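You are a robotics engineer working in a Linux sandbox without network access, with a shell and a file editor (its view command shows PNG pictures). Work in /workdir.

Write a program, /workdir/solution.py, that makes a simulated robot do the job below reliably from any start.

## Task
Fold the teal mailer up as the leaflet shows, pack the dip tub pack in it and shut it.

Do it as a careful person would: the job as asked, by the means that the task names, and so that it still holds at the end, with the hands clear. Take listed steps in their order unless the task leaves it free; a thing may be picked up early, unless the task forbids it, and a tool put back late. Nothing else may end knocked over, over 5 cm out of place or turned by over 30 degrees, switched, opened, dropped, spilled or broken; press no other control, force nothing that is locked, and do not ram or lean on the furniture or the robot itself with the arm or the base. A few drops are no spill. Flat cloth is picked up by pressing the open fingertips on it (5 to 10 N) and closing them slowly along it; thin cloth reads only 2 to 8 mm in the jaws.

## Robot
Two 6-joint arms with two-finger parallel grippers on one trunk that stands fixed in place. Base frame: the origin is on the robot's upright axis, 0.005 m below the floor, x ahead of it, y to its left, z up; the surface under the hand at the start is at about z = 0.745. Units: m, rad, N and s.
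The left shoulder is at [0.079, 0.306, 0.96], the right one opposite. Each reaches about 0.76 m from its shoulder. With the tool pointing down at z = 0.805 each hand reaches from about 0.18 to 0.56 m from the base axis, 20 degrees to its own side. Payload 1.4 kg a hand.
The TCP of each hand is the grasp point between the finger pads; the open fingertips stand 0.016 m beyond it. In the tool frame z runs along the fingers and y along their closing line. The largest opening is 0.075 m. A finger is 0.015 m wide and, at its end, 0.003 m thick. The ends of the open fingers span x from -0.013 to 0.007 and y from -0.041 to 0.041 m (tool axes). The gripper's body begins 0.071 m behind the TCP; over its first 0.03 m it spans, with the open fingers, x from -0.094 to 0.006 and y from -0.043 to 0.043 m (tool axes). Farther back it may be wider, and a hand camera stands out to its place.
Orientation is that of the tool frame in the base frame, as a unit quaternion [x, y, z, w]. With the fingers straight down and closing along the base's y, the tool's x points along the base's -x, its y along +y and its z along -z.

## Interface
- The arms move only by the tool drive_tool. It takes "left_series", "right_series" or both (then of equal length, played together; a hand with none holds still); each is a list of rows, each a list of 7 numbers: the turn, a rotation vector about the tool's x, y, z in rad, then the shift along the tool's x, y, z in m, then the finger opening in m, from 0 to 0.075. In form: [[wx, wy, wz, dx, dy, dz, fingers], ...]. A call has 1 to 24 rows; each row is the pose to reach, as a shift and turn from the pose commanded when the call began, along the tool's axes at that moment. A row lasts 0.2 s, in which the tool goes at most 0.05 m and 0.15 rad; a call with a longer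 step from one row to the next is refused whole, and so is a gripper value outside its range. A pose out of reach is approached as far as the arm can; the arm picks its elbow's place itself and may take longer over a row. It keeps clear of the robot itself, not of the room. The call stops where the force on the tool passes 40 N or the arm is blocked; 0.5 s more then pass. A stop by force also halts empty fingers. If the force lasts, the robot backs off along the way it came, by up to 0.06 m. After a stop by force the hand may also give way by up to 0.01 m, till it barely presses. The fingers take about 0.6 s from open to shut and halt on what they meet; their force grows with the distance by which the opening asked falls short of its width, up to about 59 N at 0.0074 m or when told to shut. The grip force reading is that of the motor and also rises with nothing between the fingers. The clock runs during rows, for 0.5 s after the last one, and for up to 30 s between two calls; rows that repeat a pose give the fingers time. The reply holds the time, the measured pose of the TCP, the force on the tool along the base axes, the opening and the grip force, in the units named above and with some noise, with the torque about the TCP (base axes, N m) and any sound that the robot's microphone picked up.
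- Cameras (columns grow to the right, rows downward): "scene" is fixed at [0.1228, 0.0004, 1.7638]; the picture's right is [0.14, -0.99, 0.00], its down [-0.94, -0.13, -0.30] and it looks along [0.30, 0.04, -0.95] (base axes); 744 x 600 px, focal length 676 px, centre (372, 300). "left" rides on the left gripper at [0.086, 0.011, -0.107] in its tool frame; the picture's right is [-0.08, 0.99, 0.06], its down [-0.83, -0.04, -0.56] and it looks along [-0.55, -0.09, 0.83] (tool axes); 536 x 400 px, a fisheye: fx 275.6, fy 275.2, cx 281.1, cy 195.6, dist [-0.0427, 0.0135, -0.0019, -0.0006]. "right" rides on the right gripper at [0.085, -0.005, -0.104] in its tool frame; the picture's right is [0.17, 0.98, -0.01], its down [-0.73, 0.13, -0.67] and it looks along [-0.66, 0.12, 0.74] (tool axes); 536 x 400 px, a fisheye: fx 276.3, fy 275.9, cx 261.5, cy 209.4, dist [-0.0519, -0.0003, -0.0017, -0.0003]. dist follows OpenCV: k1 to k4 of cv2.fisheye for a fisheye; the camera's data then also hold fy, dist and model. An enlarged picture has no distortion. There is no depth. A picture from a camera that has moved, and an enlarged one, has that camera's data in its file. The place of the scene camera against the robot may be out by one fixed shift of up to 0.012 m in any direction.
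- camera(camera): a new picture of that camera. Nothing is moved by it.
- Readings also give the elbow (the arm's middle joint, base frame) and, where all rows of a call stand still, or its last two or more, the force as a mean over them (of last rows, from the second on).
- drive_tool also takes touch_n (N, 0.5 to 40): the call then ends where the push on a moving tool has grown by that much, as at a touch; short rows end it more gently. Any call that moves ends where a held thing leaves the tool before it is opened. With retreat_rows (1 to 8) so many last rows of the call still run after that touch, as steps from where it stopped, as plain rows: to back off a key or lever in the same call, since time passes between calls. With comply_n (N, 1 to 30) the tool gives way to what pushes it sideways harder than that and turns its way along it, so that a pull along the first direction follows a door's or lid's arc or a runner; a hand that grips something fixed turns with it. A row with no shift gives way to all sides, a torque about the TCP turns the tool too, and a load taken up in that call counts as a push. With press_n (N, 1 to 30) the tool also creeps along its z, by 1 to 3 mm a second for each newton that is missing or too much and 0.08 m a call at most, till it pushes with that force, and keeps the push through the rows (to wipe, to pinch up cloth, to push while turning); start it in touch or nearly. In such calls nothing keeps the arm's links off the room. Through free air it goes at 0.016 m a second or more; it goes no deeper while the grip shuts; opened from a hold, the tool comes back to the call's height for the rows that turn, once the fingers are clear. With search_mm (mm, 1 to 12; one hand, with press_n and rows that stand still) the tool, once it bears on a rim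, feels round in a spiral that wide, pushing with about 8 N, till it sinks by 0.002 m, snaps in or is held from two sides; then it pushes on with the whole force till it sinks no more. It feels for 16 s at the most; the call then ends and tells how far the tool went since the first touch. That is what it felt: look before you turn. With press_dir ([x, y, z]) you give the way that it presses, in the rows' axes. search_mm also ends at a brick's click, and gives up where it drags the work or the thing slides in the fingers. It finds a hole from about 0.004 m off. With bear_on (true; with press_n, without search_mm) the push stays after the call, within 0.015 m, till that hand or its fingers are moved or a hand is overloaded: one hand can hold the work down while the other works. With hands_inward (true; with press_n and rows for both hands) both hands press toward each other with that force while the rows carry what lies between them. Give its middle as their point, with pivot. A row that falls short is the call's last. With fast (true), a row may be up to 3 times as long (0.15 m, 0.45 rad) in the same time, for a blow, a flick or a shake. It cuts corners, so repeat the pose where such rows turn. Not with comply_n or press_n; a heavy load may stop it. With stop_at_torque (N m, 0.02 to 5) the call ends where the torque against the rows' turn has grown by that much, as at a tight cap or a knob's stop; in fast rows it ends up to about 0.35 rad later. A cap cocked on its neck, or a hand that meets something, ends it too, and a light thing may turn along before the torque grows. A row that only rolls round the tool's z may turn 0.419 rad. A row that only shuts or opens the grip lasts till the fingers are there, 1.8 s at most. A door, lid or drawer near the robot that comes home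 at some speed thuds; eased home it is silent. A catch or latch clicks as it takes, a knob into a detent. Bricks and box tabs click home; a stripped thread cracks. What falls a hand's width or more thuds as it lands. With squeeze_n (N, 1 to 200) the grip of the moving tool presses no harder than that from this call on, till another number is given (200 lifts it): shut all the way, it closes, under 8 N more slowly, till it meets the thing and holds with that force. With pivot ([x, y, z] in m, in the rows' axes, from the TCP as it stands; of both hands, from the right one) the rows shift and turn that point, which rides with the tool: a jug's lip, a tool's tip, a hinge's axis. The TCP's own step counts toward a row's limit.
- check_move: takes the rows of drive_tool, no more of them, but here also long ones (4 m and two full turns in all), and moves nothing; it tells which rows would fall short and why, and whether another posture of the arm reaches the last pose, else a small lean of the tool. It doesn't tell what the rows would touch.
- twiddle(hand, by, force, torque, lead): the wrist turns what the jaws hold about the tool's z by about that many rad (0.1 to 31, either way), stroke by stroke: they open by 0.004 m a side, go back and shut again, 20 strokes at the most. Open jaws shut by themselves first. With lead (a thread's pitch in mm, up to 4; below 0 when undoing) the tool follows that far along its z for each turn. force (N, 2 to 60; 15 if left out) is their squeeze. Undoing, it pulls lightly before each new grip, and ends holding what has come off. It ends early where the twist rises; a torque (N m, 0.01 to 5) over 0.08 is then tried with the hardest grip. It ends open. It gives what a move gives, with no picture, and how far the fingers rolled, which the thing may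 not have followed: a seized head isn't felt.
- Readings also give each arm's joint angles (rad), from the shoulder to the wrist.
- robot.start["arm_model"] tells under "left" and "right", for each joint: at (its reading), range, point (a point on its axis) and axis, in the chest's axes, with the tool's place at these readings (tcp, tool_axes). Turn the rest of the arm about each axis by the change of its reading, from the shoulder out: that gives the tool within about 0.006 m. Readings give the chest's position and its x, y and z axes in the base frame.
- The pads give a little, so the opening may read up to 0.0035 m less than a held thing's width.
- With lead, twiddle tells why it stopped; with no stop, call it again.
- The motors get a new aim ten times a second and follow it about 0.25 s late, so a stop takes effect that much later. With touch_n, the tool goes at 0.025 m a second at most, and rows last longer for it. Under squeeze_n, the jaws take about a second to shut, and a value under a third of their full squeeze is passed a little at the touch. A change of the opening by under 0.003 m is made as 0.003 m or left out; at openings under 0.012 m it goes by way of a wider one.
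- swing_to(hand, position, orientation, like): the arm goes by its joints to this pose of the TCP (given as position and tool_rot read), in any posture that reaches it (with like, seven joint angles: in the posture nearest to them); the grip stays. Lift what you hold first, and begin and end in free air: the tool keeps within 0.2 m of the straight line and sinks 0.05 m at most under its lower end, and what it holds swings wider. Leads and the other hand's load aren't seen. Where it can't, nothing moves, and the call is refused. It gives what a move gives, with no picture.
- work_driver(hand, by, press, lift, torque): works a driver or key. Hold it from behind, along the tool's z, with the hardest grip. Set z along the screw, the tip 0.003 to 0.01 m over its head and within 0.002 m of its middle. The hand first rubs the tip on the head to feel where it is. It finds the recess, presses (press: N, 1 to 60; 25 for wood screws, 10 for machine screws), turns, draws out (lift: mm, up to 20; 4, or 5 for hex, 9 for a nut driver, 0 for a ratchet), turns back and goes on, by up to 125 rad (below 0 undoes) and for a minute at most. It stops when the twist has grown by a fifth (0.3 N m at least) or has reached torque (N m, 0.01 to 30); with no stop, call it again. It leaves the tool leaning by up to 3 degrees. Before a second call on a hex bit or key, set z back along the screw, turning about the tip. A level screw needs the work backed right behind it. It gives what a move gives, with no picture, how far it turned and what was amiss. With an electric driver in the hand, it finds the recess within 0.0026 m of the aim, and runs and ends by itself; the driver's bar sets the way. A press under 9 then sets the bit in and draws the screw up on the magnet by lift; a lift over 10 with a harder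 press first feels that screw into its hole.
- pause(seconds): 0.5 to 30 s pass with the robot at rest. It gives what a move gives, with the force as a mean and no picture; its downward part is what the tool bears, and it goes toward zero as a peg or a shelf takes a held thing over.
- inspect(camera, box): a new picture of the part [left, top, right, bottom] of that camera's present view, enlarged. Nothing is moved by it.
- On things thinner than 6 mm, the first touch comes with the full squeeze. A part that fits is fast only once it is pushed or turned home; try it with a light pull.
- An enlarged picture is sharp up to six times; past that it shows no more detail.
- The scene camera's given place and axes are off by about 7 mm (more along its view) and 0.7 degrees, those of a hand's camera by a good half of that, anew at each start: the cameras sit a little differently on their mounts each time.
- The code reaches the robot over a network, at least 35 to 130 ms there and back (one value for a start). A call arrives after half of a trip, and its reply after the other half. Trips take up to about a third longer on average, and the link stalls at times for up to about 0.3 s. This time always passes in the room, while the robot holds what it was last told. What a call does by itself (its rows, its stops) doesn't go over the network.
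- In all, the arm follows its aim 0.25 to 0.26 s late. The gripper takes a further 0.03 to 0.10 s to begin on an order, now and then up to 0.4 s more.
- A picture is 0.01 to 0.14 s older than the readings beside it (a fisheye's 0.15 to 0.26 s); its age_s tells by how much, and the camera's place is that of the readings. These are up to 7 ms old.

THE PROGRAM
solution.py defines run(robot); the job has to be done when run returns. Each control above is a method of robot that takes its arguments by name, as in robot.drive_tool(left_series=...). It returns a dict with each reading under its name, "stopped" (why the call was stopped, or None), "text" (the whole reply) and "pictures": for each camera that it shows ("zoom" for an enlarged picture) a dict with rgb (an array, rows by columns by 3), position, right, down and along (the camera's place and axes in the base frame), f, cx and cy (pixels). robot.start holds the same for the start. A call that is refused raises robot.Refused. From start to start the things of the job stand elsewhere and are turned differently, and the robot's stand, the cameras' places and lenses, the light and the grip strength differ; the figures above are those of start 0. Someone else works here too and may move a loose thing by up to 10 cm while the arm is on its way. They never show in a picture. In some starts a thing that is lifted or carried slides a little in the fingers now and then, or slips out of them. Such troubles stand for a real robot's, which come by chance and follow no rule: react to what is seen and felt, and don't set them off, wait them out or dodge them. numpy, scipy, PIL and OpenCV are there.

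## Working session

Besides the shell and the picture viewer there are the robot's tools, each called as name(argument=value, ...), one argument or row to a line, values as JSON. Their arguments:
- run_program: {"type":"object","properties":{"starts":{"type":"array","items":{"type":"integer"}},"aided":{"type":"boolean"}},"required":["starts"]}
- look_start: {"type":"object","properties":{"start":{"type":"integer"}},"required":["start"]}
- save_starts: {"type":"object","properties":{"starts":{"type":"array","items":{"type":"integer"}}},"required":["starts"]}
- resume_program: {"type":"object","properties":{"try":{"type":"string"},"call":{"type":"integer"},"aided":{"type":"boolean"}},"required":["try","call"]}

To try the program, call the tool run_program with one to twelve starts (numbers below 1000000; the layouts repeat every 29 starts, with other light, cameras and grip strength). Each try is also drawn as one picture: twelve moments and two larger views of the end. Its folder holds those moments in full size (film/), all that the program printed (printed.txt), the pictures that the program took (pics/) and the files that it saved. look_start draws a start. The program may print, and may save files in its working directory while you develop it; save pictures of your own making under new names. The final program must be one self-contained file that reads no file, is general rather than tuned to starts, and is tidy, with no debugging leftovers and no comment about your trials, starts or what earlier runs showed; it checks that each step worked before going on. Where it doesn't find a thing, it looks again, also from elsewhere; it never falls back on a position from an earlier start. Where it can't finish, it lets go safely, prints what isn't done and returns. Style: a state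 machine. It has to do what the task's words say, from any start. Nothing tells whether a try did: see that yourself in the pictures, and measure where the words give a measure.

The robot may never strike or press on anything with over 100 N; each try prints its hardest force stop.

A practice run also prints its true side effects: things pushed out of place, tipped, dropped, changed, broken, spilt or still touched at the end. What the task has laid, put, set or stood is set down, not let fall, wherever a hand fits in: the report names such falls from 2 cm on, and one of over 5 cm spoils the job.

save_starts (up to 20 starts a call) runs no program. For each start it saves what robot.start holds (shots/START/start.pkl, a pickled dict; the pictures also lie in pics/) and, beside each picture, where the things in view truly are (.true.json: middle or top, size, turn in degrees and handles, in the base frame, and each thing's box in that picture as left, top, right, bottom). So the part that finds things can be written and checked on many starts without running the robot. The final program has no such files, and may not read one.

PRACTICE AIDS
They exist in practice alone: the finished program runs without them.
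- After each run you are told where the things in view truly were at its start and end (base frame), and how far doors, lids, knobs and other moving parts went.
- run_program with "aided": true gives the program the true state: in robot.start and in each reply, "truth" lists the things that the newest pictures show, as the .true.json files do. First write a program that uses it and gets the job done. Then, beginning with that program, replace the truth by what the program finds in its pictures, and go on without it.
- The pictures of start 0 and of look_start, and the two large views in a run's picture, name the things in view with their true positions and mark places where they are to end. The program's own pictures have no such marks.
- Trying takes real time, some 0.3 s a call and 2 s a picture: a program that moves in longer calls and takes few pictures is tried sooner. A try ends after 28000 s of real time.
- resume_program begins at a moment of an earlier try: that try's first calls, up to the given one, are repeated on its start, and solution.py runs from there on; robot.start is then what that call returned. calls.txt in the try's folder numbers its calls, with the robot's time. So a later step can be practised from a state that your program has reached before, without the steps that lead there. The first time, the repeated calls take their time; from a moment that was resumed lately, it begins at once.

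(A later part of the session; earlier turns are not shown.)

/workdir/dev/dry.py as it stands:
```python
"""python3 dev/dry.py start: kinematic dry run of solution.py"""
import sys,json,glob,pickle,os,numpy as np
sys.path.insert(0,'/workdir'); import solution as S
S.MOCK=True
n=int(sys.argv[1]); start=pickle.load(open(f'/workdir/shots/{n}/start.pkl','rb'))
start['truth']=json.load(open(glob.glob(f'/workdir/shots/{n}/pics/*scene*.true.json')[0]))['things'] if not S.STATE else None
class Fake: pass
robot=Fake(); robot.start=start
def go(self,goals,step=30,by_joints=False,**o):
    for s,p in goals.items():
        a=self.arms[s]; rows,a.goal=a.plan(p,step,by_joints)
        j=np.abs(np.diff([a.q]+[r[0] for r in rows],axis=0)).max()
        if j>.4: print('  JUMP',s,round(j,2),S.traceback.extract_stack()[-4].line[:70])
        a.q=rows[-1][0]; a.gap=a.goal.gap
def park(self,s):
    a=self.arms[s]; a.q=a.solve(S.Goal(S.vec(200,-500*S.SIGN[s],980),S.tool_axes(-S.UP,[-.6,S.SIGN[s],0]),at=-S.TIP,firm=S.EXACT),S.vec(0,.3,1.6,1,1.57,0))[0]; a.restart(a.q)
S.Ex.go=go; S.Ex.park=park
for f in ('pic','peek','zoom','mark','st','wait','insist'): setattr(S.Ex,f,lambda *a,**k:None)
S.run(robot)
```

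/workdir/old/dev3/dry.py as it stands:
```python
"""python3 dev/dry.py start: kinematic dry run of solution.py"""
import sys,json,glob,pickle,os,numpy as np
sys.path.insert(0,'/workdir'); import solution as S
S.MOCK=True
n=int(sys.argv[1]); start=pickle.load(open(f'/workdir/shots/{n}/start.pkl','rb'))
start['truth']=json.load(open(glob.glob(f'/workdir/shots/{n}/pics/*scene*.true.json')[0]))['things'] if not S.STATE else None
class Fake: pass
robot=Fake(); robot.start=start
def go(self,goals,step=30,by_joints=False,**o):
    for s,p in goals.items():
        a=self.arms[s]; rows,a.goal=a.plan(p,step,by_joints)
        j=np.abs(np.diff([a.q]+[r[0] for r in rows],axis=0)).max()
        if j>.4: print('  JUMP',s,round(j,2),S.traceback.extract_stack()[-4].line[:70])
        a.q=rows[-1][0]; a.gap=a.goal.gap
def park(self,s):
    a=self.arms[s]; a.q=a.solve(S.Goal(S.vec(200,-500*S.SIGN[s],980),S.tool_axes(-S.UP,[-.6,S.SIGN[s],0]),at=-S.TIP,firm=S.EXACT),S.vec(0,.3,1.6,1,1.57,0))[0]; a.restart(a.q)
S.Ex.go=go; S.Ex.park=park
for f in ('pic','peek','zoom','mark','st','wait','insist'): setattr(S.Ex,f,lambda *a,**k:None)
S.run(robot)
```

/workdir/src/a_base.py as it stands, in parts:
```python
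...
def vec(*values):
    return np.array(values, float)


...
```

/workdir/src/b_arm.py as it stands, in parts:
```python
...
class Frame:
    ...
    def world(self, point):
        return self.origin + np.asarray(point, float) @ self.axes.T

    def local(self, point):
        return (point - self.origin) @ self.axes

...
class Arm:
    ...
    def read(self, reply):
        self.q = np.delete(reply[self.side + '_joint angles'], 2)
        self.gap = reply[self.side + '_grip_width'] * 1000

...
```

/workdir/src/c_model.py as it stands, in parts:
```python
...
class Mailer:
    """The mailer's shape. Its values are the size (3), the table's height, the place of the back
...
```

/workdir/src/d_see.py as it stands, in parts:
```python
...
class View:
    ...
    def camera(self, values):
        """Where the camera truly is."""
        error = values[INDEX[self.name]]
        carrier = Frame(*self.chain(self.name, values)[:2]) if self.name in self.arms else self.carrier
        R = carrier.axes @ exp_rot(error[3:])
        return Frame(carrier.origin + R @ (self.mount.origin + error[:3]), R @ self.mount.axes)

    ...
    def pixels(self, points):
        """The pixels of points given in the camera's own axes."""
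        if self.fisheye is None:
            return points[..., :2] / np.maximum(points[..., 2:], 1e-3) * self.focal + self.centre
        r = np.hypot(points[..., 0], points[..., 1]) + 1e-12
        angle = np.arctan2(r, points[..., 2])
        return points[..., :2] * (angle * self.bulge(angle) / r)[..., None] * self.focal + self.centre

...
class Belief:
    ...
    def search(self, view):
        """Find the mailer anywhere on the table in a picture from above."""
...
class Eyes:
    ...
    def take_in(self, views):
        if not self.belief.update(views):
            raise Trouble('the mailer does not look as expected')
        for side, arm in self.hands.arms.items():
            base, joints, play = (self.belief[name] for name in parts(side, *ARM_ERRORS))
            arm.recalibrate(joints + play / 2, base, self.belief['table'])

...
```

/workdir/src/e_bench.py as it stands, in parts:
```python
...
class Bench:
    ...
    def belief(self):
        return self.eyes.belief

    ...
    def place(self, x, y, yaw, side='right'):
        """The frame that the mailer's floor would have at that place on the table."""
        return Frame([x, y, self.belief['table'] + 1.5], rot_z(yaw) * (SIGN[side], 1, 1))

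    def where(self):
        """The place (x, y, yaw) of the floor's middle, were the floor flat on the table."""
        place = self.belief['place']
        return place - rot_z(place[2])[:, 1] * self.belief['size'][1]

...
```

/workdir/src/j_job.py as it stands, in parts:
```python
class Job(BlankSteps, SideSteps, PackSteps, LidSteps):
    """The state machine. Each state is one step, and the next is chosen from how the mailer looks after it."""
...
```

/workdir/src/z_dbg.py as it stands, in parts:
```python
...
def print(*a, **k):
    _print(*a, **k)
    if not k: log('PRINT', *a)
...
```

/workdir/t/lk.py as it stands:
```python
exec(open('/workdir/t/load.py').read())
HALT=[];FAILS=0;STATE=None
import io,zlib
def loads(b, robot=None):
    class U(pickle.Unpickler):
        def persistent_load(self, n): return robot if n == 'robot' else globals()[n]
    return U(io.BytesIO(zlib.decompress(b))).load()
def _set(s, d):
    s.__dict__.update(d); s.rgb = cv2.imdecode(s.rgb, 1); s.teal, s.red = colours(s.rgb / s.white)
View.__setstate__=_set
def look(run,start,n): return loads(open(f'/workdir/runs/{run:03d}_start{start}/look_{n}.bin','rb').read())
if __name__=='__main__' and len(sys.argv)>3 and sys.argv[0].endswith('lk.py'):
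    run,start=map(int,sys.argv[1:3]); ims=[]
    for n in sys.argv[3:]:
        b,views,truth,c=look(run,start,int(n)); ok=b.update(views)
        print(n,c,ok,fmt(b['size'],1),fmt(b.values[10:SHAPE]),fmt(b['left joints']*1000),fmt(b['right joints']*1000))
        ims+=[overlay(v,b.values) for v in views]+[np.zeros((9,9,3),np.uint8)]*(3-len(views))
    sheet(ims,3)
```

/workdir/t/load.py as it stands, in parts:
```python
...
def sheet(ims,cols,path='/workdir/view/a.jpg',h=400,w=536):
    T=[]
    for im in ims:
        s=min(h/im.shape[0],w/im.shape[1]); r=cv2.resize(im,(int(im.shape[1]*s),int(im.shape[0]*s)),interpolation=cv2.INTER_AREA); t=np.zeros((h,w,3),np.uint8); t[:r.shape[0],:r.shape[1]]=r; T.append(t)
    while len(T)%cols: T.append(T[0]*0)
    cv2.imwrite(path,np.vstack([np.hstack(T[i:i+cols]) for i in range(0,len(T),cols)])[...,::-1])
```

```bash
cd /workdir && for s in 5; do echo "#### $s"; awk '/STATE shut_lid/{p=1} p' runs/089_start$s/log.txt | grep -v -E "^  (turn_for|stand_by|look_around|let_go)" | sed -E 's/^ +//' | cut -c1-170 | head -40; done
```

```text
#### 5
STATE shut_lid call 657 t=877 real=2011
back_up:1560 r[147 78 28] e[-2 0 0] F[1 0 1] 
LOOK54 back_up:1561 ok 411/462 [464 1 -90] d[1 3 0] dyaw-0 F:90/90 B:90/90  0s
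back_up:1562 r[30 71 24] e[0 -2 -4] F[0 0 1] 
back_up:1563 r[24 65 25] e[2 1 -3] F[0 0 0] 
LOOK55 back_up:1565 ok 389/436 [463 0 -90] d[1 3 0] dyaw-0 F:90/90 B:90/90  1s
shut_lid:1589 l[-13 30 214] e[0 0 0] F[0 0 1] g41.2 
both:1583 l[-13 25 185] e[0 -3 3] F[0 0 -2] g41.2 r[24 63 25] e[2 -2 -2] F[-1 0 0] m[405 -2 751 -91 0] flap=67 
both:1583 l[-11 12 166] e[1 -7 0] F[0 1 -4] g41.2 r[23 65 26] e[1 0 -1] F[0 0 0] lid=6 flap=89 
both:1583 l[-11 0 151] e[1 -7 0] F[-1 1 -6] g35.2 r[23 65 26] e[1 0 -1] F[0 0 0] lid=12 flap=107 
both:1583 l[-12 -4 145] e[1 7 9] F[-1 0 -6] g32.6 r[22 63 26] e[0 -2 -2] F[0 -1 0] lid=16 flap=113 
both:1583 l[-11 -24 125] e[2 4 9] F[-1 2 -6] g32.6 r[22 62 25] e[0 -3 -3] F[0 -1 0] lid=32 
both:1583 l[-10 -38 98] e[2 3 6] F[-2 3 -5] g32.8 r[22 64 25] e[0 -1 -2] F[0 -2 0] lid=49 flap=115 
both:1583 l[-11 -42 85] e[2 2 5] F[-2 3 -3] g32.8 r[22 64 27] e[0 0 0] F[0 -2 0] m[408 -4 751 -90 0] lid=57 
both:1583 l[-11 -47 66] e[1 0 1] F[-1 3 -2] g32.6 r[22 65 28] e[-1 0 1] F[0 -2 0] lid=69 flap=111 
both:1583 l[-15 -19 93] e[-3 5 6] F[0 0 -4] g32.4 r[21 69 29] e[-1 4 1] F[0 0 0] m[412 -8 751 -89 0] lid=67 flap=104 
shut_lid:1597 l[-17 -11 89] e[-5 14 8] F[0 -2 -2] g42.4 
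shut_lid:1598 l[-17 -21 58] e[-5 7 -2] F[1 -1 -4] g42.4 m[409 -7 751 -90 0] lid=91 flap=88 
shut_lid:1600 l[0 -56 156] e[0 0 -2] F[0 0 0] g42.2 m[407 -6 751 -90 0] 
LOOK56 support:758 ok 454/505 [462 -3 -90] d[1 3 0] dyaw-0 F:89/89 B:90/91  0s
LOOK57 support:758 ok 401/450 [462 -3 -90] d[1 3 0] dyaw-0 F:89/89 B:91/91 flap:95/88  1s
LOOK58 support:758 ok 407/457 [462 -3 -90] d[1 3 0] dyaw-0 F:89/89 B:90/91 flap:100/88  2s
LOOK59 support:758 ok 377/493 [462 -3 -90] d[1 3 0] dyaw-0 F:89/89 B:91/91 lid:121/91 flap:50/88  4s
LOOK60 support:758 ok 424/481 [462 -3 -90] d[1 3 0] dyaw-0 F:89/89 B:91/91 lid:110/91 flap:67/88  2s
LOOK61 support:758 ok 426/484 [462 -3 -90] d[1 3 0] dyaw-0 F:89/89 B:91/91 lid:111/91 flap:65/88 Lw:100/97  2s
LOOK62 shut_lid:1603 ok 454/505 [462 -3 -90] d[1 3 0] dyaw-0 F:89/89 B:90/91  0s
PRINT The mailer is folded, packed and shut.
```

```bash
cd /workdir && for s in 3 21 6; do echo "#### $s"; awk '/STATE shut_lid/{p=1} p' runs/089_start$s/log.txt | grep -v -E "^  (turn_for|stand_by|look_around|let_go|back_up)" | sed -E 's/^ +//' | cut -c1-150 | head -34; done
```

```text
#### 3
STATE shut_lid call 673 t=858 real=1925
LOOK56 back_up:1561 ok 344/393 [486 -1 -90] d[-1 -3 -1] dyaw-0 F:90/90 B:89/91  1s
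LOOK57 back_up:1565 BAD 19/382 [486 -1 -90] d[16 -65 -1] dyaw-19 F:90/90 B:89/90 lid:4/0  3s
PRINT shut_lid: the mailer does not look as expected
FAILED shut_lid
STATE take_stock call 694 t=884 real=1974
LOOK58 look_around:938 ok 153/179 [467 81 -71] d[0 -4 -2] dyaw-1 F:89/90 B:89/90  0s
LOOK59 look_around:938 BAD 16/221 [376 148 -147] d[-39 83 55] dyaw-77 lift[0 89 0] F:90/90 B:89/90 lid:4/0  1s
LOOK60 look_around:938 ok 188/206 [467 81 -71] d[0 -4 -2] dyaw-1 F:89/90 B:89/90  0s
PACK scene [424 58 106] [424 61 759 107 0]
STATE shut_lid call 704 t=897 real=1997
LOOK61 back_up:1561 ok 347/382 [467 81 -71] d[0 -4 -2] dyaw-1 F:89/90 B:89/90  0s
LOOK62 back_up:1565 ok 323/372 [467 80 -71] d[-1 -3 -2] dyaw-1 F:89/90 B:89/90  1s
shut_lid:1589 r[-13 24 217] e[-1 -4 -4] F[3 -2 4] g41.0 
both:1583 r[-13 28 190] e[-1 1 1] F[2 -2 2] g41.0 l[23 67 28] e[1 1 -1] F[-1 0 0] lid=6 flap=62 
both:1583 r[-14 20 179] e[-3 1 4] F[1 -1 -2] g41.0 l[23 66 27] e[0 0 -1] F[0 0 0] lid=15 
both:1583 r[-14 1 168] e[-2 -6 10] F[0 1 -4] g34.9 l[24 64 26] e[1 -2 -2] F[0 -1 0] lid=26 
both:1583 r[-14 -22 149] e[-3 -11 6] F[0 2 -4] g32.4 l[24 65 27] e[1 -1 -1] F[-1 0 0] lid=42 
both:1583 r[-11 -43 119] e[0 -13 -5] F[0 3 -2] g32.4 l[22 67 28] e[-1 1 0] F[1 -1 0] m[417 65 737 -70 0] lid=61 
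both:1583 r[-10 -53 89] e[1 -12 -10] F[0 3 -1] g32.0 l[22 66 28] e[-1 0 0] F[1 -2 0] lid=76 
both:1583 r[-11 -55 77] e[1 -10 -10] F[0 4 -1] g32.0 l[22 66 28] e[-1 0 0] F[1 -2 0] lid=83 
both:1583 r[-12 -53 70] e[0 -6 -2] F[0 5 -2] g32.0 l[21 69 28] e[-1 3 0] F[1 -3 0] m[420 68 737 -70 0] lid=86 
both:1583 r[-13 -26 93] e[-1 -1 -1] F[1 0 0] g32.0 l[21 70 30] e[-2 4 2] F[1 -1 1] lid=81 
shut_lid:1597 r[-14 -19 91] e[-2 7 3] F[0 -1 -1] g42.5 m[415 67 737 -70 0] lid=73 flap=58 
shut_lid:1598 r[-14 -24 71] e[-2 5 5] F[0 0 -8] g42.1 lid=86 flap=48 
shut_lid:1600 r[0 -58 162] e[0 0 -2] F[0 0 0] g42.5 m[412 65 737 -69 0] lid=54 
LOOK63 support:758 BAD 102/412 [467 80 -71] d[1 -3 -2] dyaw-2 F:89/91 B:89/91 lid:91/54 flap:88/48  1s
LOOK64 support:758 ok 305/363 [463 80 -70] d[-2 -4 -2] dyaw-1 F:89/91 B:90/91  2s
LOOK65 support:758 ok 305/363 [463 80 -70] d[-2 -4 -2] dyaw-1 F:89/91 B:90/91  1s
LOOK66 support:758 ok 305/362 [463 80 -70] d[-2 -4 -2] dyaw-1 F:89/91 B:90/91  0s
LOOK67 support:758 ok 307/361 [463 80 -70] d[-2 -4 -2] dyaw-1 F:89/91 B:90/91  1s
LOOK68 support:758 ok 305/362 [463 80 -70] d[-2 -4 -2] dyaw-1 F:89/91 B:90/91  2s
LOOK69 shut_lid:1603 ok 307/361 [463 80 -70] d[-2 -4 -2] dyaw-1 F:89/91 B:90/91  1s
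STATE shut_lid call 757 t=961 real=2109
#### 21
STATE shut_lid call 659 t=860 real=1997
LOOK54 back_up:1561 ok 307/433 [487 2 -90] d[-6 0 -2] dyaw-0 F:89/89 B:88/90  1s
LOOK55 back_up:1565 BAD 20/404 [487 2 -90] d[5 56 -2] dyaw16 F:89/90 B:88/90  3s
PRINT shut_lid: the mailer does not look as expected
FAILED shut_lid
STATE take_stock call 679 t=882 real=2041
LOOK56 look_around:938 ok 105/126 [479 -73 -106] d[-1 -2 -3] dyaw0 F:89/90 B:88/90 lid:6/-0  0s
LOOK57 look_around:938 BAD 13/156 [428 -156 -9] d[5 -103 57] dyaw97 lift[0 88 0] F:89/90 B:88/90  1s
LOOK58 look_around:938 ok 130/148 [478 -73 -106] d[-2 -1 -2] dyaw-0 F:89/90 B:88/90 lid:5/-0 flap:53/57  0s
PACK scene [424 -48 75] [430 -49 760 75 0]
STATE shut_lid call 689 t=894 real=2065
LOOK59 back_up:1561 ok 265/306 [477 -73 -106] d[-3 -1 -2] dyaw-0 F:89/90 B:88/90 lid:4/-0  1s
LOOK60 back_up:1565 ok 264/313 [478 -73 -106] d[-2 -1 -2] dyaw0 F:89/90 B:88/90 lid:4/-0 flap:53/57  0s
shut_lid:1589 l[-12 19 222] e[-1 -6 -2] F[4 -3 8] g41.2 
both:1583 l[-12 25 194] e[0 -1 2] F[1 -1 1] g41.2 r[24 68 25] e[1 0 -2] F[0 0 0] lid=1 flap=61 
both:1583 l[-12 27 191] e[0 5 13] F[1 -2 -1] g41.2 r[24 66 24] e[2 -2 -3] F[-1 0 0] flap=65 
both:1583 l[-13 24 188] e[-1 15 27] F[-1 -1 -6] g36.8 r[23 67 25] e[0 -1 -2] F[0 -1 0] 
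PRINT shut_lid: the lid does not swing down
FAILED shut_lid
STATE take_stock call 714 t=926 real=2100
LOOK61 look_around:938 ok 104/123 [478 -73 -106] d[-1 -2 -2] dyaw0 F:89/90 B:88/90 lid:7/2 flap:53/58  0s
LOOK62 look_around:938 BAD 0/0 [236 -260 -177] d[-186 -203 58] dyaw-71 lift[0 88 0] F:89/90 B:88/90 flap:53/58  0s
LOOK63 look_around:938 ok 128/149 [477 -73 -106] d[-2 -2 -2] dyaw0 F:89/90 B:88/90 lid:6/2 flap:54/58  0s
PACK scene [423 -48 75] [429 -49 760 76 0]
STATE shut_lid call 728 t=942 real=2123
LOOK64 back_up:1561 ok 271/308 [477 -73 -106] d[-3 -1 -2] dyaw0 F:89/90 B:89/90 lid:5/2  0s
LOOK65 back_up:1565 ok 266/313 [477 -73 -106] d[-2 -2 -1] dyaw0 F:89/90 B:89/90 lid:6/2  0s
shut_lid:1589 l[-14 16 222] e[-2 -5 -1] F[6 -4 10] g40.8 
both:1583 l[-11 22 194] e[1 -1 3] F[2 -2 4] g40.8 r[23 67 25] e[0 -1 -2] F[0 0 0] 
both:1583 l[-12 24 189] e[0 4 12] F[3 -4 4] g41.2 r[23 65 25] e[1 -2 -2] F[0 0 0] m[422 -55 740 -106 2] flap=74 
both:1583 l[-12 26 185] e[0 17 23] F[2 -5 3] g38.0 r[23 66 26] e[1 -2 -2] F[0 0 0] flap=80 
PRINT shut_lid: the lid does not swing down
FAILED shut_lid
PRINT HALT failed shut_lid
#### 6
STATE shut_lid call 746 t=937 real=2247
LOOK61 back_up:1561 ok 426/469 [436 -1 -91] d[0 -2 -2] dyaw-0 F:89/90 B:90/90  0s
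LOOK62 back_up:1565 ok 388/450 [436 -2 -91] d[0 -2 -3] dyaw-0 F:89/90 B:91/90  1s
shut_lid:1589 r[-15 34 214] e[-3 0 3] F[0 0 -1] g39.7 
both:1583 r[-10 30 180] e[2 -2 1] F[0 0 -1] g39.7 l[23 65 26] e[0 0 -3] F[0 0 0] flap=59 
both:1583 r[-10 16 165] e[2 -3 3] F[0 0 -2] g40.0 l[23 64 26] e[0 -1 -2] F[0 0 0] lid=8 flap=84 
both:1583 r[-10 3 150] e[2 -4 5] F[-1 1 -5] g36.8 l[23 64 26] e[0 -1 -2] F[0 0 0] B=91 lid=15 flap=102 
both:1583 r[-10 -17 134] e[2 -6 3] F[-1 2 -6] g34.2 l[23 64 26] e[0 -1 -2] F[0 -1 0] lid=29 flap=105 
both:1583 r[-10 -40 108] e[2 -11 -3] F[-1 3 -4] g34.2 l[22 64 28] e[0 -1 0] F[0 -1 0] lid=48 flap=97 
both:1583 r[-11 -45 88] e[1 -4 1] F[-1 4 -4] g30.4 l[22 65 28] e[-1 0 -1] F[0 -2 0] m[383 3 744 -91 0] lid=57 flap=106 
both:1583 r[-12 -42 80] e[0 2 5] F[-1 4 -5] g34.2 l[22 65 28] e[0 0 -1] F[0 -2 0] flap=113 
both:1583 r[-13 -39 74] e[-1 7 13] F[-2 4 -6] g31.6 l[23 65 28] e[0 0 0] F[0 -2 0] lid=59 flap=122 
PRINT shut_lid: the flap does not go in
FAILED shut_lid
STATE take_stock call 784 t=974 real=2311
LOOK63 look_around:938 ok 118/150 [314 2 -270] d[1 -2 -3] dyaw-180 F:90/90 B:91/91 lid:99/32 flap:54/69  1s
LOOK64 look_around:938 BAD 18/180 [316 -60 -34] d[-53 -64 53] dyaw56 lift[0 91 0] F:89/90 B:91/91 lid:-0/32 flap:51/69  1s
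LOOK65 look_around:938 ok 123/162 [314 2 -270] d[0 -3 -2] dyaw-180 F:89/90 B:90/91 lid:99/32 flap:53/69  0s
PACK scene False [389 -4 765 -90 0]
STATE shut_lid call 798 t=989 real=2344
CHECK right (row 12: the arm would meet the other arm; short by 0.012 m and 0.035 rad; anoth
CHECK right (row 8: the arm would meet the other arm; short by 0.009 m and 0.017 rad; no cle
CHECK right (row 8: the arm would meet the other arm; short by 0.031 m and 0.087 rad; no cle
CHECK right (row 7: the arm would meet the other arm; short by 0.021 m and 0.07 rad; no clea
PRINT shut_lid: the robot is in its own way
FAILED shut_lid
PRINT HALT failed shut_lid
```

```bash
cd /workdir && ls runs/089_start2/film runs/089_start2 | head -50; ls runs/089_start2/pics | tail -5
```

```text
runs/089_start2:
calls.txt
film
film.png
log.txt
look_1.bin
look_10.bin
look_11.bin
look_12.bin
look_13.bin
look_14.bin
look_15.bin
look_16.bin
look_17.bin
look_18.bin
look_19.bin
look_2.bin
look_20.bin
look_21.bin
look_22.bin
look_23.bin
look_24.bin
look_25.bin
look_26.bin
look_27.bin
look_28.bin
look_29.bin
look_3.bin
look_30.bin
look_31.bin
look_32.bin
look_33.bin
look_34.bin
look_35.bin
look_36.bin
look_37.bin
look_38.bin
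look_39.bin
look_4.bin
look_40.bin
look_41.bin
look_42.bin
look_43.bin
look_44.bin
look_45.bin
look_46.bin
look_47.bin
look_48.bin
look_49.bin
look_5.bin
845_zoom.png
846_left.json
846_left.png
847_right.json
847_right.png
```

```bash
cd /workdir && cat > t/mv.py <<'E'
import pickle, sys, numpy as np
np.set_printoptions(precision=2, suppress=True, linewidth=170)
for c, s, q, cmd, way, f in pickle.load(open(f'runs/{sys.argv[1]}_start{sys.argv[2]}/moves.pkl', 'rb')):
    if any(c.startswith(k) for k in sys.argv[3].split(',')) and (len(sys.argv) < 5 or s[0] == sys.argv[4]):
        print(c, s[0], q, ((cmd - q) * 1000).round().astype(int), way.astype(int))
E
python3 t/mv.py 089 3 shut_lid,both r | head -8; python3 t/mv.py 089 21 shut_lid,both l | head -5;  python3 t/mv.py 089 5 shut_lid,both l | head -5; for s in 3 21; do grep back_up: runs/089_start$s/log.txt | head -4 | cut -c1-150; done; python3 t/mv.py 089 3 back_up | head -4; python3 t/mv.py 089 21 back_up | head -4; python3 t/mv.py 089 5 back_up | head -4; ls runs/089_start3/pics | tail -12
```

```text
shut_lid:1589 r [ 0.56  1.12  0.33  1.4   0.62 -1.18] [  -1   68 -117   52  -21   10] [ 1  1 -1  1 -1  1]
both:1583 r [ 0.59  1.16  0.31  1.4   0.74 -1.18] [  5  70 -92  69  26  -9] [ 1  1 -1  1  1 -1]
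both:1583 r [ 0.64  1.15  0.31  1.42  0.88 -1.17] [ 6  4 -1 50 42 11] [ 1 -1  1  1  1  1]
both:1583 r [ 0.71  1.11  0.38  1.46  1.06 -1.13] [ 3 21  7 12 46  3] [ 1 -1  1  1  1  1]
both:1583 r [ 0.79  1.05  0.53  1.43  1.23 -1.07] [  0   7   6 -50  49  -9] [ 1 -1  1 -1  1  1]
both:1583 r [ 0.85  0.64  1.41  0.74  1.36 -1.05] [ -4 -12   9 -59  38  -5] [ 1 -1  1 -1  1  1]
both:1583 r [ 0.92  0.49  1.87  0.22  1.51 -1.05] [ -3 -24  15 -66  43 -19] [ 1 -1  1 -1  1 -1]
both:1583 r [ 0.95  0.47  2.03 -0.03  1.59 -1.06] [ -5 -22  12 -62  38 -25] [ 1 -1  1 -1  1 -1]
shut_lid:1589 l [ 0.63  1.03  0.36  1.36  0.87 -1.11] [  -1   87 -148   65  -17   12] [ 1  1 -1  1 -1  1]
both:1583 l [ 0.66  1.11  0.27  1.39  0.97 -1.1 ] [  6  55 -55  43  22   6] [ 1  1 -1  1  1  1]
both:1583 l [ 0.68  1.1   0.29  1.37  1.05 -1.1 ] [ 13  96 -69  84  36  23] [ 1  1 -1  1  1  1]
both:1583 l [ 0.75  1.11  0.25  1.4   1.23 -1.09] [ 9 99  0 72  6 40] [ 1  1 -1  1  1  1]
shut_lid:1589 l [ 0.65  1.    0.39  1.36  0.92 -1.1 ] [  -3  103 -177   88  -15   12] [ 1  1 -1  1 -1  1]
shut_lid:1589 l [ 0.58  0.9   0.54  1.44  1.13 -0.94] [  4  23 -18  16 -13  16] [ 1  1 -1  1 -1  1]
both:1583 l [ 0.61  0.95  0.53  1.46  1.22 -0.93] [ 4 32 -9  7 19  9] [ 1  1 -1  1  1  1]
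both:1583 l [ 0.64  0.89  0.72  1.37  1.25 -0.9 ] [  4 -13  23 -25  26   0] [ 1 -1  1 -1  1  1]
both:1583 l [ 0.65  0.81  0.93  1.24  1.25 -0.89] [  2 -12  36 -38  31   1] [ 1 -1  1 -1  1  1]
both:1583 l [ 0.67  0.71  1.13  1.07  1.28 -0.87] [  8   5  32 -18  17  12] [ 1 -1  1 -1  1  1]
  back_up:1560 r[148 80 29] e[-1 1 1] F[1 -1 1] 
  LOOK56 back_up:1561 ok 344/393 [486 -1 -90] d[-1 -3 -1] dyaw-0 F:90/90 B:89/91  1s
  back_up:1562 r[27 74 28] e[-3 -1 0] F[1 0 1] m[416 61 737 -72 0] 
  back_up:1563 r[23 66 26] e[1 1 -2] F[0 0 0] m[414 65 737 -71 0] 
  back_up:1560 l[143 75 26] e[-2 -6 -2] F[1 0 1] 
  LOOK54 back_up:1561 ok 307/433 [487 2 -90] d[-6 0 -2] dyaw-0 F:89/89 B:88/90  1s
  back_up:1562 l[29 74 26] e[-1 -4 -3] F[1 0 1] m[425 -49 739 -105 0] 
  back_up:1563 l[23 68 25] e[1 0 -3] F[0 0 0] m[423 -54 739 -106 0] 
back_up:1560 r [ 0.02  1.55  0.4   1.42  0.56 -0.24] [  1  47 -50  39 -17   2] [ 1  1 -1  1 -1  1]
back_up:1562 r [0.26 1.43 0.65 0.94 0.54 0.16] [ -3  34 -28   0   3  12] [ 1  1 -1 -1  1  1]
back_up:1563 r [0.27 1.38 0.77 0.85 0.54 0.2 ] [  5 -39  26 -23 -21  14] [ 1 -1  1 -1 -1  1]
back_up:1560 l [-0.2   0.99  1.61  0.66  0.59 -0.12] [  3  17  -8 -19 -18  20] [ 1  1 -1 -1 -1  1]
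back_up:1560 l [ 0.03  1.38  0.78  1.17  0.54 -0.29] [  0  31 -45  18 -13  10] [ 1  1 -1  1 -1  1]
back_up:1562 l [0.24 1.29 0.93 0.7  0.53 0.14] [ -1 -26  -4  -9   7  22] [ 1 -1  1 -1  1  1]
back_up:1563 l [0.26 1.26 1.01 0.62 0.52 0.19] [  6 -37  15 -13 -16  13] [ 1 -1  1 -1 -1  1]
back_up:1560 r [-0.17  1.11  1.34  0.84  0.52 -0.11] [  4  23 -21  -8 -16  17] [ 1  1 -1 -1 -1  1]
back_up:1560 r [ 0.02  1.37  0.73  1.32  0.55 -0.35] [ -1  28 -15  17 -21   5] [ 1  1 -1  1 -1  1]
back_up:1562 r [0.25 1.26 0.98 0.81 0.53 0.1 ] [  2 -35   9 -16   8  15] [ 1 -1  1 -1  1  1]
back_up:1563 r [0.27 1.22 1.07 0.72 0.53 0.15] [  8 -34  10 -10 -16  11] [ 1 -1  1 -1 -1  1]
860_zoom.json
860_zoom.png
861_left.json
861_left.png
862_right.json
862_right.png
867_zoom.json
867_zoom.png
868_left.json
868_left.png
869_right.json
869_right.png
```

```bash
cd /workdir; python3 t/pk2.py 089; cat t/pk2.py; awk '/STATE put_pack_in/{p=1} /STATE shut_lid/{p=0} p' runs/089_start6/log.txt | grep -v -E "^  (turn_for|stand_by|look_around|let_go)" | grep -E "STATE|PACK|put_pack|set_pack|take_pack|PRINT|pinch" | sed -E 's/^ +//' | cut -c1-150
```

```text
89 12 [94 54 54]  look_a[1 0]0 fold_f[17 12]1 hold_f[0 14]1 crease[1 14]1 suppor[1 14]0
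89 2 [103 56 53]  look_a[3 10]0 fold_f[3 10]-1 fold_f[3 9]0 hold_f[3 9]0 crease[3 7]0 fold_w[3 6]2 fold_w[2 5]1 back_u[3 7]2
89 20 [95 56 58]  look_a[-2 6]-2 fold_f[-2 6]-2 fold_f[-2 7]-2 crease[-2 5]-1 back_u[-2 5]-1 look_a[-2 5]-1
89 21 [95 60 61]  look_a[3 1]0 fold_f[1 2]0 fold_f[0 2]-1 hold_f[-4 3]0 crease[-3 2]-1 crease[-4 3]-1 crease[-4 2]-1 crease[-4 1]-1 back_u[-8 5]1
89 3 [100 56 64]  look_a[2 4]0 fold_f[2 3]1 crease[2 3]1 suppor[2 2]1 crease[2 2]1 back_u[7 8]-3 suppor[8 9]-3 look_a[8 12]-3
89 5 [99 56 58]  look_a[-4 7]-3 fold_f[-3 7]-3 suppor[-3 7]-2
89 6 [92 56 53]  look_a[3 0]0 fold_f[17 18]1 fold_f[18 19]0 hold_f[7 19]0 crease[7 19]0 look_a[8 19]0 look_a[8 20]0
89 7 [100 55 60]  look_a[0 4]-1 fold_f[-1 3]-1 crease[-1 3]-1 back_u[0 1]-2 suppor[0 2]-1
[0.135, 0.047, 0.04]
exec(open('/workdir/t/lk.py').read())
import os
View.__setstate__=lambda s,d:None
for d in sorted(glob.glob('runs/*/log.txt')):
    run,st=int(d[5:8]),int(d[14:-8])
    if run<int(sys.argv[1]): continue
    last=None; out=''
    for n in range(30,200):
        if not os.path.exists(f'runs/{run:03d}_start{st}/look_{n}.bin'): continue
        b,v,T,c=look(run,st,n); t=T.get('dip tub pack'); m=T['teal mailer']
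        p=vec(*t['centre'],t['yaw']/1000)*1000
        r=(p[:3]-vec(*m['centre'])*1000)@rot_z(m['yaw'])
        if np.abs(r).max()<60 and (last is None or np.abs(p-last).max()>1.5): out+=f" {c[:6]}{fmt(r[:2])}{(t['yaw']-m['yaw']+90)%180-90:.0f}"; last=p
    if out: print(run,st,fmt(b['size']),out)
print(t['size'])
STATE put_pack_in call 470 t=601 real=1340
take_pack:1409 r[271 121 102] e[-3 0 1] F[1 0 2] g73.4 
PACK right [501 -274 91] [500 -273 762 -89 0]
take_pack:1416 r[272 123 53] e[0 1 -1] F[0 0 0] g73.4 
PACK right [501 -275 90] [500 -273 762 -89 0]
take_pack:1416 r[273 122 17] e[1 0 1] F[0 0 0] g73.4 
pinch:911 r[272 121 17] e[-1 -1 1] F[0 0 0] g41.5 
put_pack_in:1465 r[212 -14 32] e[-1 1 0] F[0 0 1] g41.5 
LOOK37 put_pack_in:1466 ok 213/237 [442 -1 -92] d[0 -2 -2] dyaw0 F:89/90 B:90/89  0s
put_pack_in:1469 r[0 4 85] e[0 1 2] F[0 0 1] g41.5 
set_pack_down:1423 r[4 -1 22] e[4 -5 0] F[-1 1 -3] g41.5 
set_pack_down:1425 r[-3 5 99] e[-3 1 2] F[0 0 -1] g57.7 
put_pack_in:1472 r[121 -40 121] e[-1 0 1] F[0 0 -1] g57.7 
PACK scene [387 -2 89] [386 0 765 -92 0]
STATE fold_flap call 501 t=640 real=1393
pinch:911 r[79 17 43] e[-10 16 17] F[0 0 -5] g9.0 m[389 17 746 -92 1] B=89 
pinch:911 l[62 56 178] e[1 -2 0] F[0 0 -1] g2.0 
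STATE crease_wing_right call 539 t=686 real=1523
pinch:911 l[35 -55 25] e[0 1 0] F[0 0 0] g2.3 
pinch:911 r[109 56 112] e[1 1 0] F[-1 0 -1] g2.0 
STATE fold_wing_right call 579 t=736 real=1656
STATE crease_wing_left call 620 t=782 real=1809
pinch:911 r[35 -57 24] e[0 -1 0] F[0 0 0] g2.3 
pinch:911 l[109 56 111] e[0 1 -1] F[0 0 0] g2.0 
STATE fold_wing_left call 656 t=827 real=1930
PRINT fold_wing: the left wing stands across the jaws
STATE take_stock call 681 t=859 real=2039
PACK scene [398 -8 89] [398 -6 765 -91 0]
STATE fold_wing_left call 695 t=874 real=2085
pinch:911 r[35 -55 24] e[0 1 0] F[0 0 1] g2.3 
```

```bash
cd /workdir; cat t/load.py | head -60; cat t/dry.py; cat t/dryall.sh; cat ed.py
```

```text
import glob,pickle,json,time,sys
for f in sorted(glob.glob('/workdir/src/[a-y]_*.py')): exec(compile(open(f).read(),f,'exec'))
np.set_printoptions(precision=1, suppress=True, linewidth=200)
def fmt(v, n=0):
    return ('[' + ' '.join(f'{x:.{n}f}' for x in v) + ']').replace('-0 ', '0 ').replace('-0]', '0]')
def overlay(view,values,scale=1):
    im=cv2.resize(view.rgb,None,fx=scale,fy=scale); im=np.uint8(255*(im/255)**.7)
    n,p,a=view.edges(values,Mailer(values)); c=view.camera(values); m=view.misses(c,p,a,2)
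    for uv,x in zip(view.pixels(c.local(p)),m):
        cv2.circle(im,tuple(np.int32(((uv+.5)*scale-.5)*8).tolist()),10,(255,255,0) if np.isfinite(x) else (255,0,255),-1,cv2.LINE_AA,3)
    return im
def sheet(ims,cols,path='/workdir/view/a.jpg',h=400,w=536):
    T=[]
    for im in ims:
        s=min(h/im.shape[0],w/im.shape[1]); r=cv2.resize(im,(int(im.shape[1]*s),int(im.shape[0]*s)),interpolation=cv2.INTER_AREA); t=np.zeros((h,w,3),np.uint8); t[:r.shape[0],:r.shape[1]]=r; T.append(t)
    while len(T)%cols: T.append(T[0]*0)
    cv2.imwrite(path,np.vstack([np.hstack(T[i:i+cols]) for i in range(0,len(T),cols)])[...,::-1])
"""kinematic dry run: dry.py start..."""
exec(open('/workdir/t/load.py').read())
import traceback
class Fake: Refused=KeyError
def caller(): return next(f'{f.name}:{f.lineno}' for f in traceback.extract_stack()[-2::-1] if f.name not in ('go','move','<lambda>','plan','<dictcomp>','say','turn_for','stand_by','free','let_go'))
def say(kind,side,value,text=''):
    k=(caller(),kind,side[0])
    if value>SAID.get(k,(-1e9,))[0]: SAID[k]=(value,text)
def go(self,goals,step=30,by_joints=False,**o):
    paths={}
    for s,p in goals.items():
        a=self.arms[s]; qs=[a.q]
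        for g in p:
            try: rows,a.goal=a.plan([g],step,by_joints)
            except Trouble as e:
                g2=Goal(*[old if new is None else new for old,new in zip(a.goal,g._replace(firm=LOOSE) if g.axes is not None and g.firm is None else g)]); q,u=a.solve(g2,None if by_joints else a.q)
                say('UNMET',s,u,fmt(q,1)); a.goal=g2._replace(axes=a.pose(q)[1]); rows=[(q-a.offset,g2.gap,g2.force)]
            a.row=rows[-1]; a.q=rows[-1][0]; qs+=[r[0] for r in rows]
            if g.axes is not None:
                d=np.degrees(log_rot(g.axes.T@a.goal.axes))
                if np.linalg.norm(d)>DEV and not by_joints: say('dev',s,np.linalg.norm(d),fmt(d))
        j=np.abs(np.diff(qs,axis=0)).max()
        if j>.45: say('jump',s,j*100)
        if os.environ.get('SHOW') and any(f.name==os.environ['SHOW'] for f in traceback.extract_stack()): print(caller(),s[0],fmt(qs[-1],2))
        a.gap=a.goal.gap+2*(a.goal.gap==0 and (J.holds[s] not in (None,'ears','floor') or caller().startswith('pinch:'))); paths[s]=qs
    for i in range(0,max(map(len,paths.values()))+1,2):
        v=View.__new__(View); v.name='scene'; v.arms=self.arms; v.postures={s:(paths[s][min(i,len(paths[s])-1)] if s in paths else a.q,a.gap) for s,a in self.arms.items()}
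        L,R=np.split(View.balls(v,J.belief.values),2); d=(np.linalg.norm(L[:,None,:3]-R[:,:3],axis=2)-L[:,3:]-R[:,3]).min()
        if d<5: say('ARMS','both',-d)
        for s,B in (('left',L),('right',R)):
            d=min([-cv2.pointPolygonTest(lf,tuple(b[:2]),True)-b[3]+max(0,b[2]-780)*.3 for b in B])
            if d<15 and s in paths: say('LEAFLET',s,-d)
        if 'right' in paths and not any(f.name in ('take_pack','put_pack_in','park_pack') for f in traceback.extract_stack()) and not(J.surveyed and J.pack is not None and J.locked=={'left','right'} and J.is_packed()):
            tip,Rr=self.arms['right'].pose(self.arms['right'].true(v.postures['right'][0])); g=self.arms['right'].gap/2
            P=np.array([vec(0,k*(g+3),0)*(1-t)+t*vec(x,k*(g+18),-60) for t in np.linspace(0,1,7) for k in (1,-1) for x in (6,-44,-94)]+list(HULL)+[(88,k*20,-124) for k in (1,-1)]+[(108,0,-124)])
            P=np.abs(J.place(*W.pack).local(tip+P@Rr.T))-(68,24,38); d=np.where(P.max(1)>0,np.linalg.norm(np.maximum(P,0),axis=1),P.max(1)).min()
            if d<15: say('PACK','right',-d)
        if HIT:
            M=Mailer(J.belief.values); P=[(k,c.mean(0)+t*(p-c.mean(0))) for k,c in enumerate(M.corners) for p in M.points[EDGE_PANEL==k][::3] for t in (.2,.6)]
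            pts=np.vstack([M.points,[p for _,p in P]]); pan=np.r_[EDGE_PANEL,[k for k,_ in P]]
            for s,B in (('left',L),('right',R)):
                if s not in paths: continue
                for name,b in (('fin',B[[3,4,8,9]]-(0,0,0,6)),('body',B[10:])):
                    D=(np.linalg.norm(b[:,None,:3]-pts,axis=2)-b[:,3:]).min(0)
                    if D.min()<HIT: say(name+' '+PANELS[pan[D.argmin()]],s,-D.min())
Hands.clicks=property(lambda s:2,lambda s,v:None); Hands.go=go; Hands.wait=lambda s,t:None
def park(self,s):
    a=self.arms[s]; a.q=a.solve(Goal(vec(200,-500*SIGN[s],980),tool_axes(-UP,[-.6,SIGN[s],0]),at=-TIP,firm=EXACT),vec(0,.3,1.6,1,1.57,0))[0]; a.restart(a.q)
Hands.park=park; Bench.require=lambda *a:None
for f in ('find','calibrate'): setattr(Eyes,f,lambda *a:None)
def look0(e,shift=0,hinges=(),choices=()):
    if choices: e.belief.fold(hinges,choices[0],4)
Eyes.look=look0
Eyes.pack=lambda s,v: W.pack.copy()
old=PackSteps.set_pack_down
def spd(self,goal):
    old(self,goal); y=goal.axes[:,1]; W.pack=vec(*goal.point[:2],np.degrees(np.arctan2(y[1],y[0]))+90)
PackSteps.set_pack_down=spd
DEV=float(sys.argv[1]); import os; HIT=float(os.environ.get('HIT',0)); NOISE=int(os.environ.get('NOISE',0))
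for n in map(int,sys.argv[2:]):
    s=pickle.load(open(f'shots/{n}/start.pkl','rb')); T={t['name']:t for f in sorted(glob.glob(f'shots/{n}/pics/*.true.json')) for t in json.load(open(f))['things']}
    r=Fake(); r.start=s; r.camera=lambda camera:s; J=Job(r); e=J.eyes; W=Fake(); SAID={}
    e.overview=e.view('scene'); e.belief.search(e.overview); e.take_in([e.overview]); lf=e.leaflet(); e.leaflet=lambda:lf; e.view=lambda *a:None
    m=T['teal mailer']; J.belief.values[4:6]+=np.array(m['centre'][:2])*1000-J.where()[:2]-(5,0); J.belief.values[3]=m['centre'][2]*1000-4
    for a in J.hands.arms.values(): a.table=J.belief.values[3]
    if NOISE:
        rng=np.random.default_rng(n+100*NOISE)
        for a in J.hands.arms.values():
            for k in (' joints',' base'): J.belief.values[INDEX[a.side+k]]+=rng.normal(0,1,6)*SPREADS[a.side+k]
            a.recalibrate(J.belief[a.side+' joints'],J.belief[a.side+' base'],a.table)
        def jiggle(*a): look0(*a); J.belief.values[4:7]+=rng.normal(0,1,3)*((8,8,4) if J.belief['lift'][1]>20 else (2,2,.7))
        Eyes.look=jiggle
    t=T['dip tub pack']; W.pack=vec(t['centre'][0]*1000-5,t['centre'][1]*1000,t['yaw']); head=f"{n} {fmt(J.where())} pack{fmt(W.pack)}"
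    while (st:=J.next_state()) and J.tries[st]<2:
        J.tries[st]+=1; getattr(J,st[0])(*st[1:])
        if st[0]=='shut_lid': J.belief.fold(('lid','flap'),(91,88) if J.tries[st]>1 else (54,50),4)
        if st[0]=='align': J.belief.put(J.place(J.blank_x,70,-92),1,1)
        if st[0]=='park_pack': head+='>'+fmt(W.pack)
    print(head,f'x{J.blank_x:.0f}/{J.box_x:.0f}',st or '')
    for k,(v,text) in SAID.items(): print('   ',*k,f'{v:.0f}',text)
cd /workdir; export OMP_NUM_THREADS=1; python3 t/dry.py ${1:-23} $(seq 0 14) > /tmp/o1 2>&1 &
python3 t/dry.py ${1:-23} $(seq 15 28) > /tmp/o2 2>&1; wait; cat /tmp/o1 /tmp/o2 | python3 -c "
import sys,re,collections
D=collections.defaultdict(list)
for l in sys.stdin:
    if l[0].isdigit():
        h=l.split()[0]
        if ')' in l: print(l,end='')
    elif (m:=re.match(r' +(\S+:\d+ .* [lrb]) (-?\d+)',l)): D[m[1]].append(h+':'+m[2])
    else: print(l[:100],end='')
for k in sorted(D): print(k,*D[k][:7],'..%d'%len(D[k]) if len(D[k])>7 else '')"
def rep(f,*pairs):
    import glob
    p=glob.glob(f'/workdir/src/{f}_*.py')[0]; s=open(p).read()
    for a,b in zip(pairs[::2],pairs[1::2]):
        assert s.count(a)==1,(s.count(a),a); s=s.replace(a,b)
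    open(p,'w').write(s)
def cut(f,a,b,new):
    import glob
    p=glob.glob(f'/workdir/src/{f}_*.py')[0]; s=open(p).read(); assert s.count(a)==1,(s.count(a),a)
    i=s.index(a); j=s.index(b,i) if b else len(s); open(p,'w').write(s[:i]+new+s[j:])
```

```bash
cd /workdir && cat > t/edge.py <<'E'
exec(open('/workdir/t/load.py').read())
class Fake: Refused=KeyError
ims=[]
for n in range(29):
    s=pickle.load(open(f'shots/{n}/start.pkl','rb')); r=Fake(); r.start=s; r.camera=lambda camera:s; J=Job(r); e=J.eyes
    e.belief.search(e.overview); e.take_in([e.overview]); b=J.belief; a,w,H=b['size']; x=J.where()[0]
    edge=Mailer(b.values).points[:,0].min(); old=max(x-H,np.clip(x,375,420)); new=max(375,edge+w)
    if old>380: print(n,f'x{x:.0f} edge{edge:.0f} old{old:.0f} new{new:.0f}',end=' | ')
    if old>410:
        v=e.overview; im=v.rgb.copy(); c=v.camera(b.values)
        P=J.place(new,0,-90).world(vec((a,w,0),(a,-w,0),(-a,-w,0),(-a,w,0)))
        cv2.polylines(im,[np.int32(v.pixels(c.local(P)))],True,(255,0,255),3); cv2.putText(im,str(n),(10,60),0,2,(255,0,0),4); ims.append(im)
sheet(ims,5,h=250,w=310)
E
python3 t/edge.py
```

```text
2 x436 edge305 old420 new375 | 3 x476 edge316 old420 new375 | 5 x409 edge285 old409 new375 | 7 x422 edge305 old420 new375 | 8 x472 edge324 old420 new375 | 9 x469 edge320 old420 new375 | 12 x475 edge362 old421 new417 | 14 x405 edge273 old405 new375 | 15 x410 edge294 old410 new375 | 20 x453 edge331 old420 new386 | 21 x443 edge289 old420 new375 | 24 x457 edge321 old420 new378 | 26 x385 edge273 old385 new375 | 27 x418 edge296 old418 new375 | 28 x460 edge331 old420 new385 | 
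```

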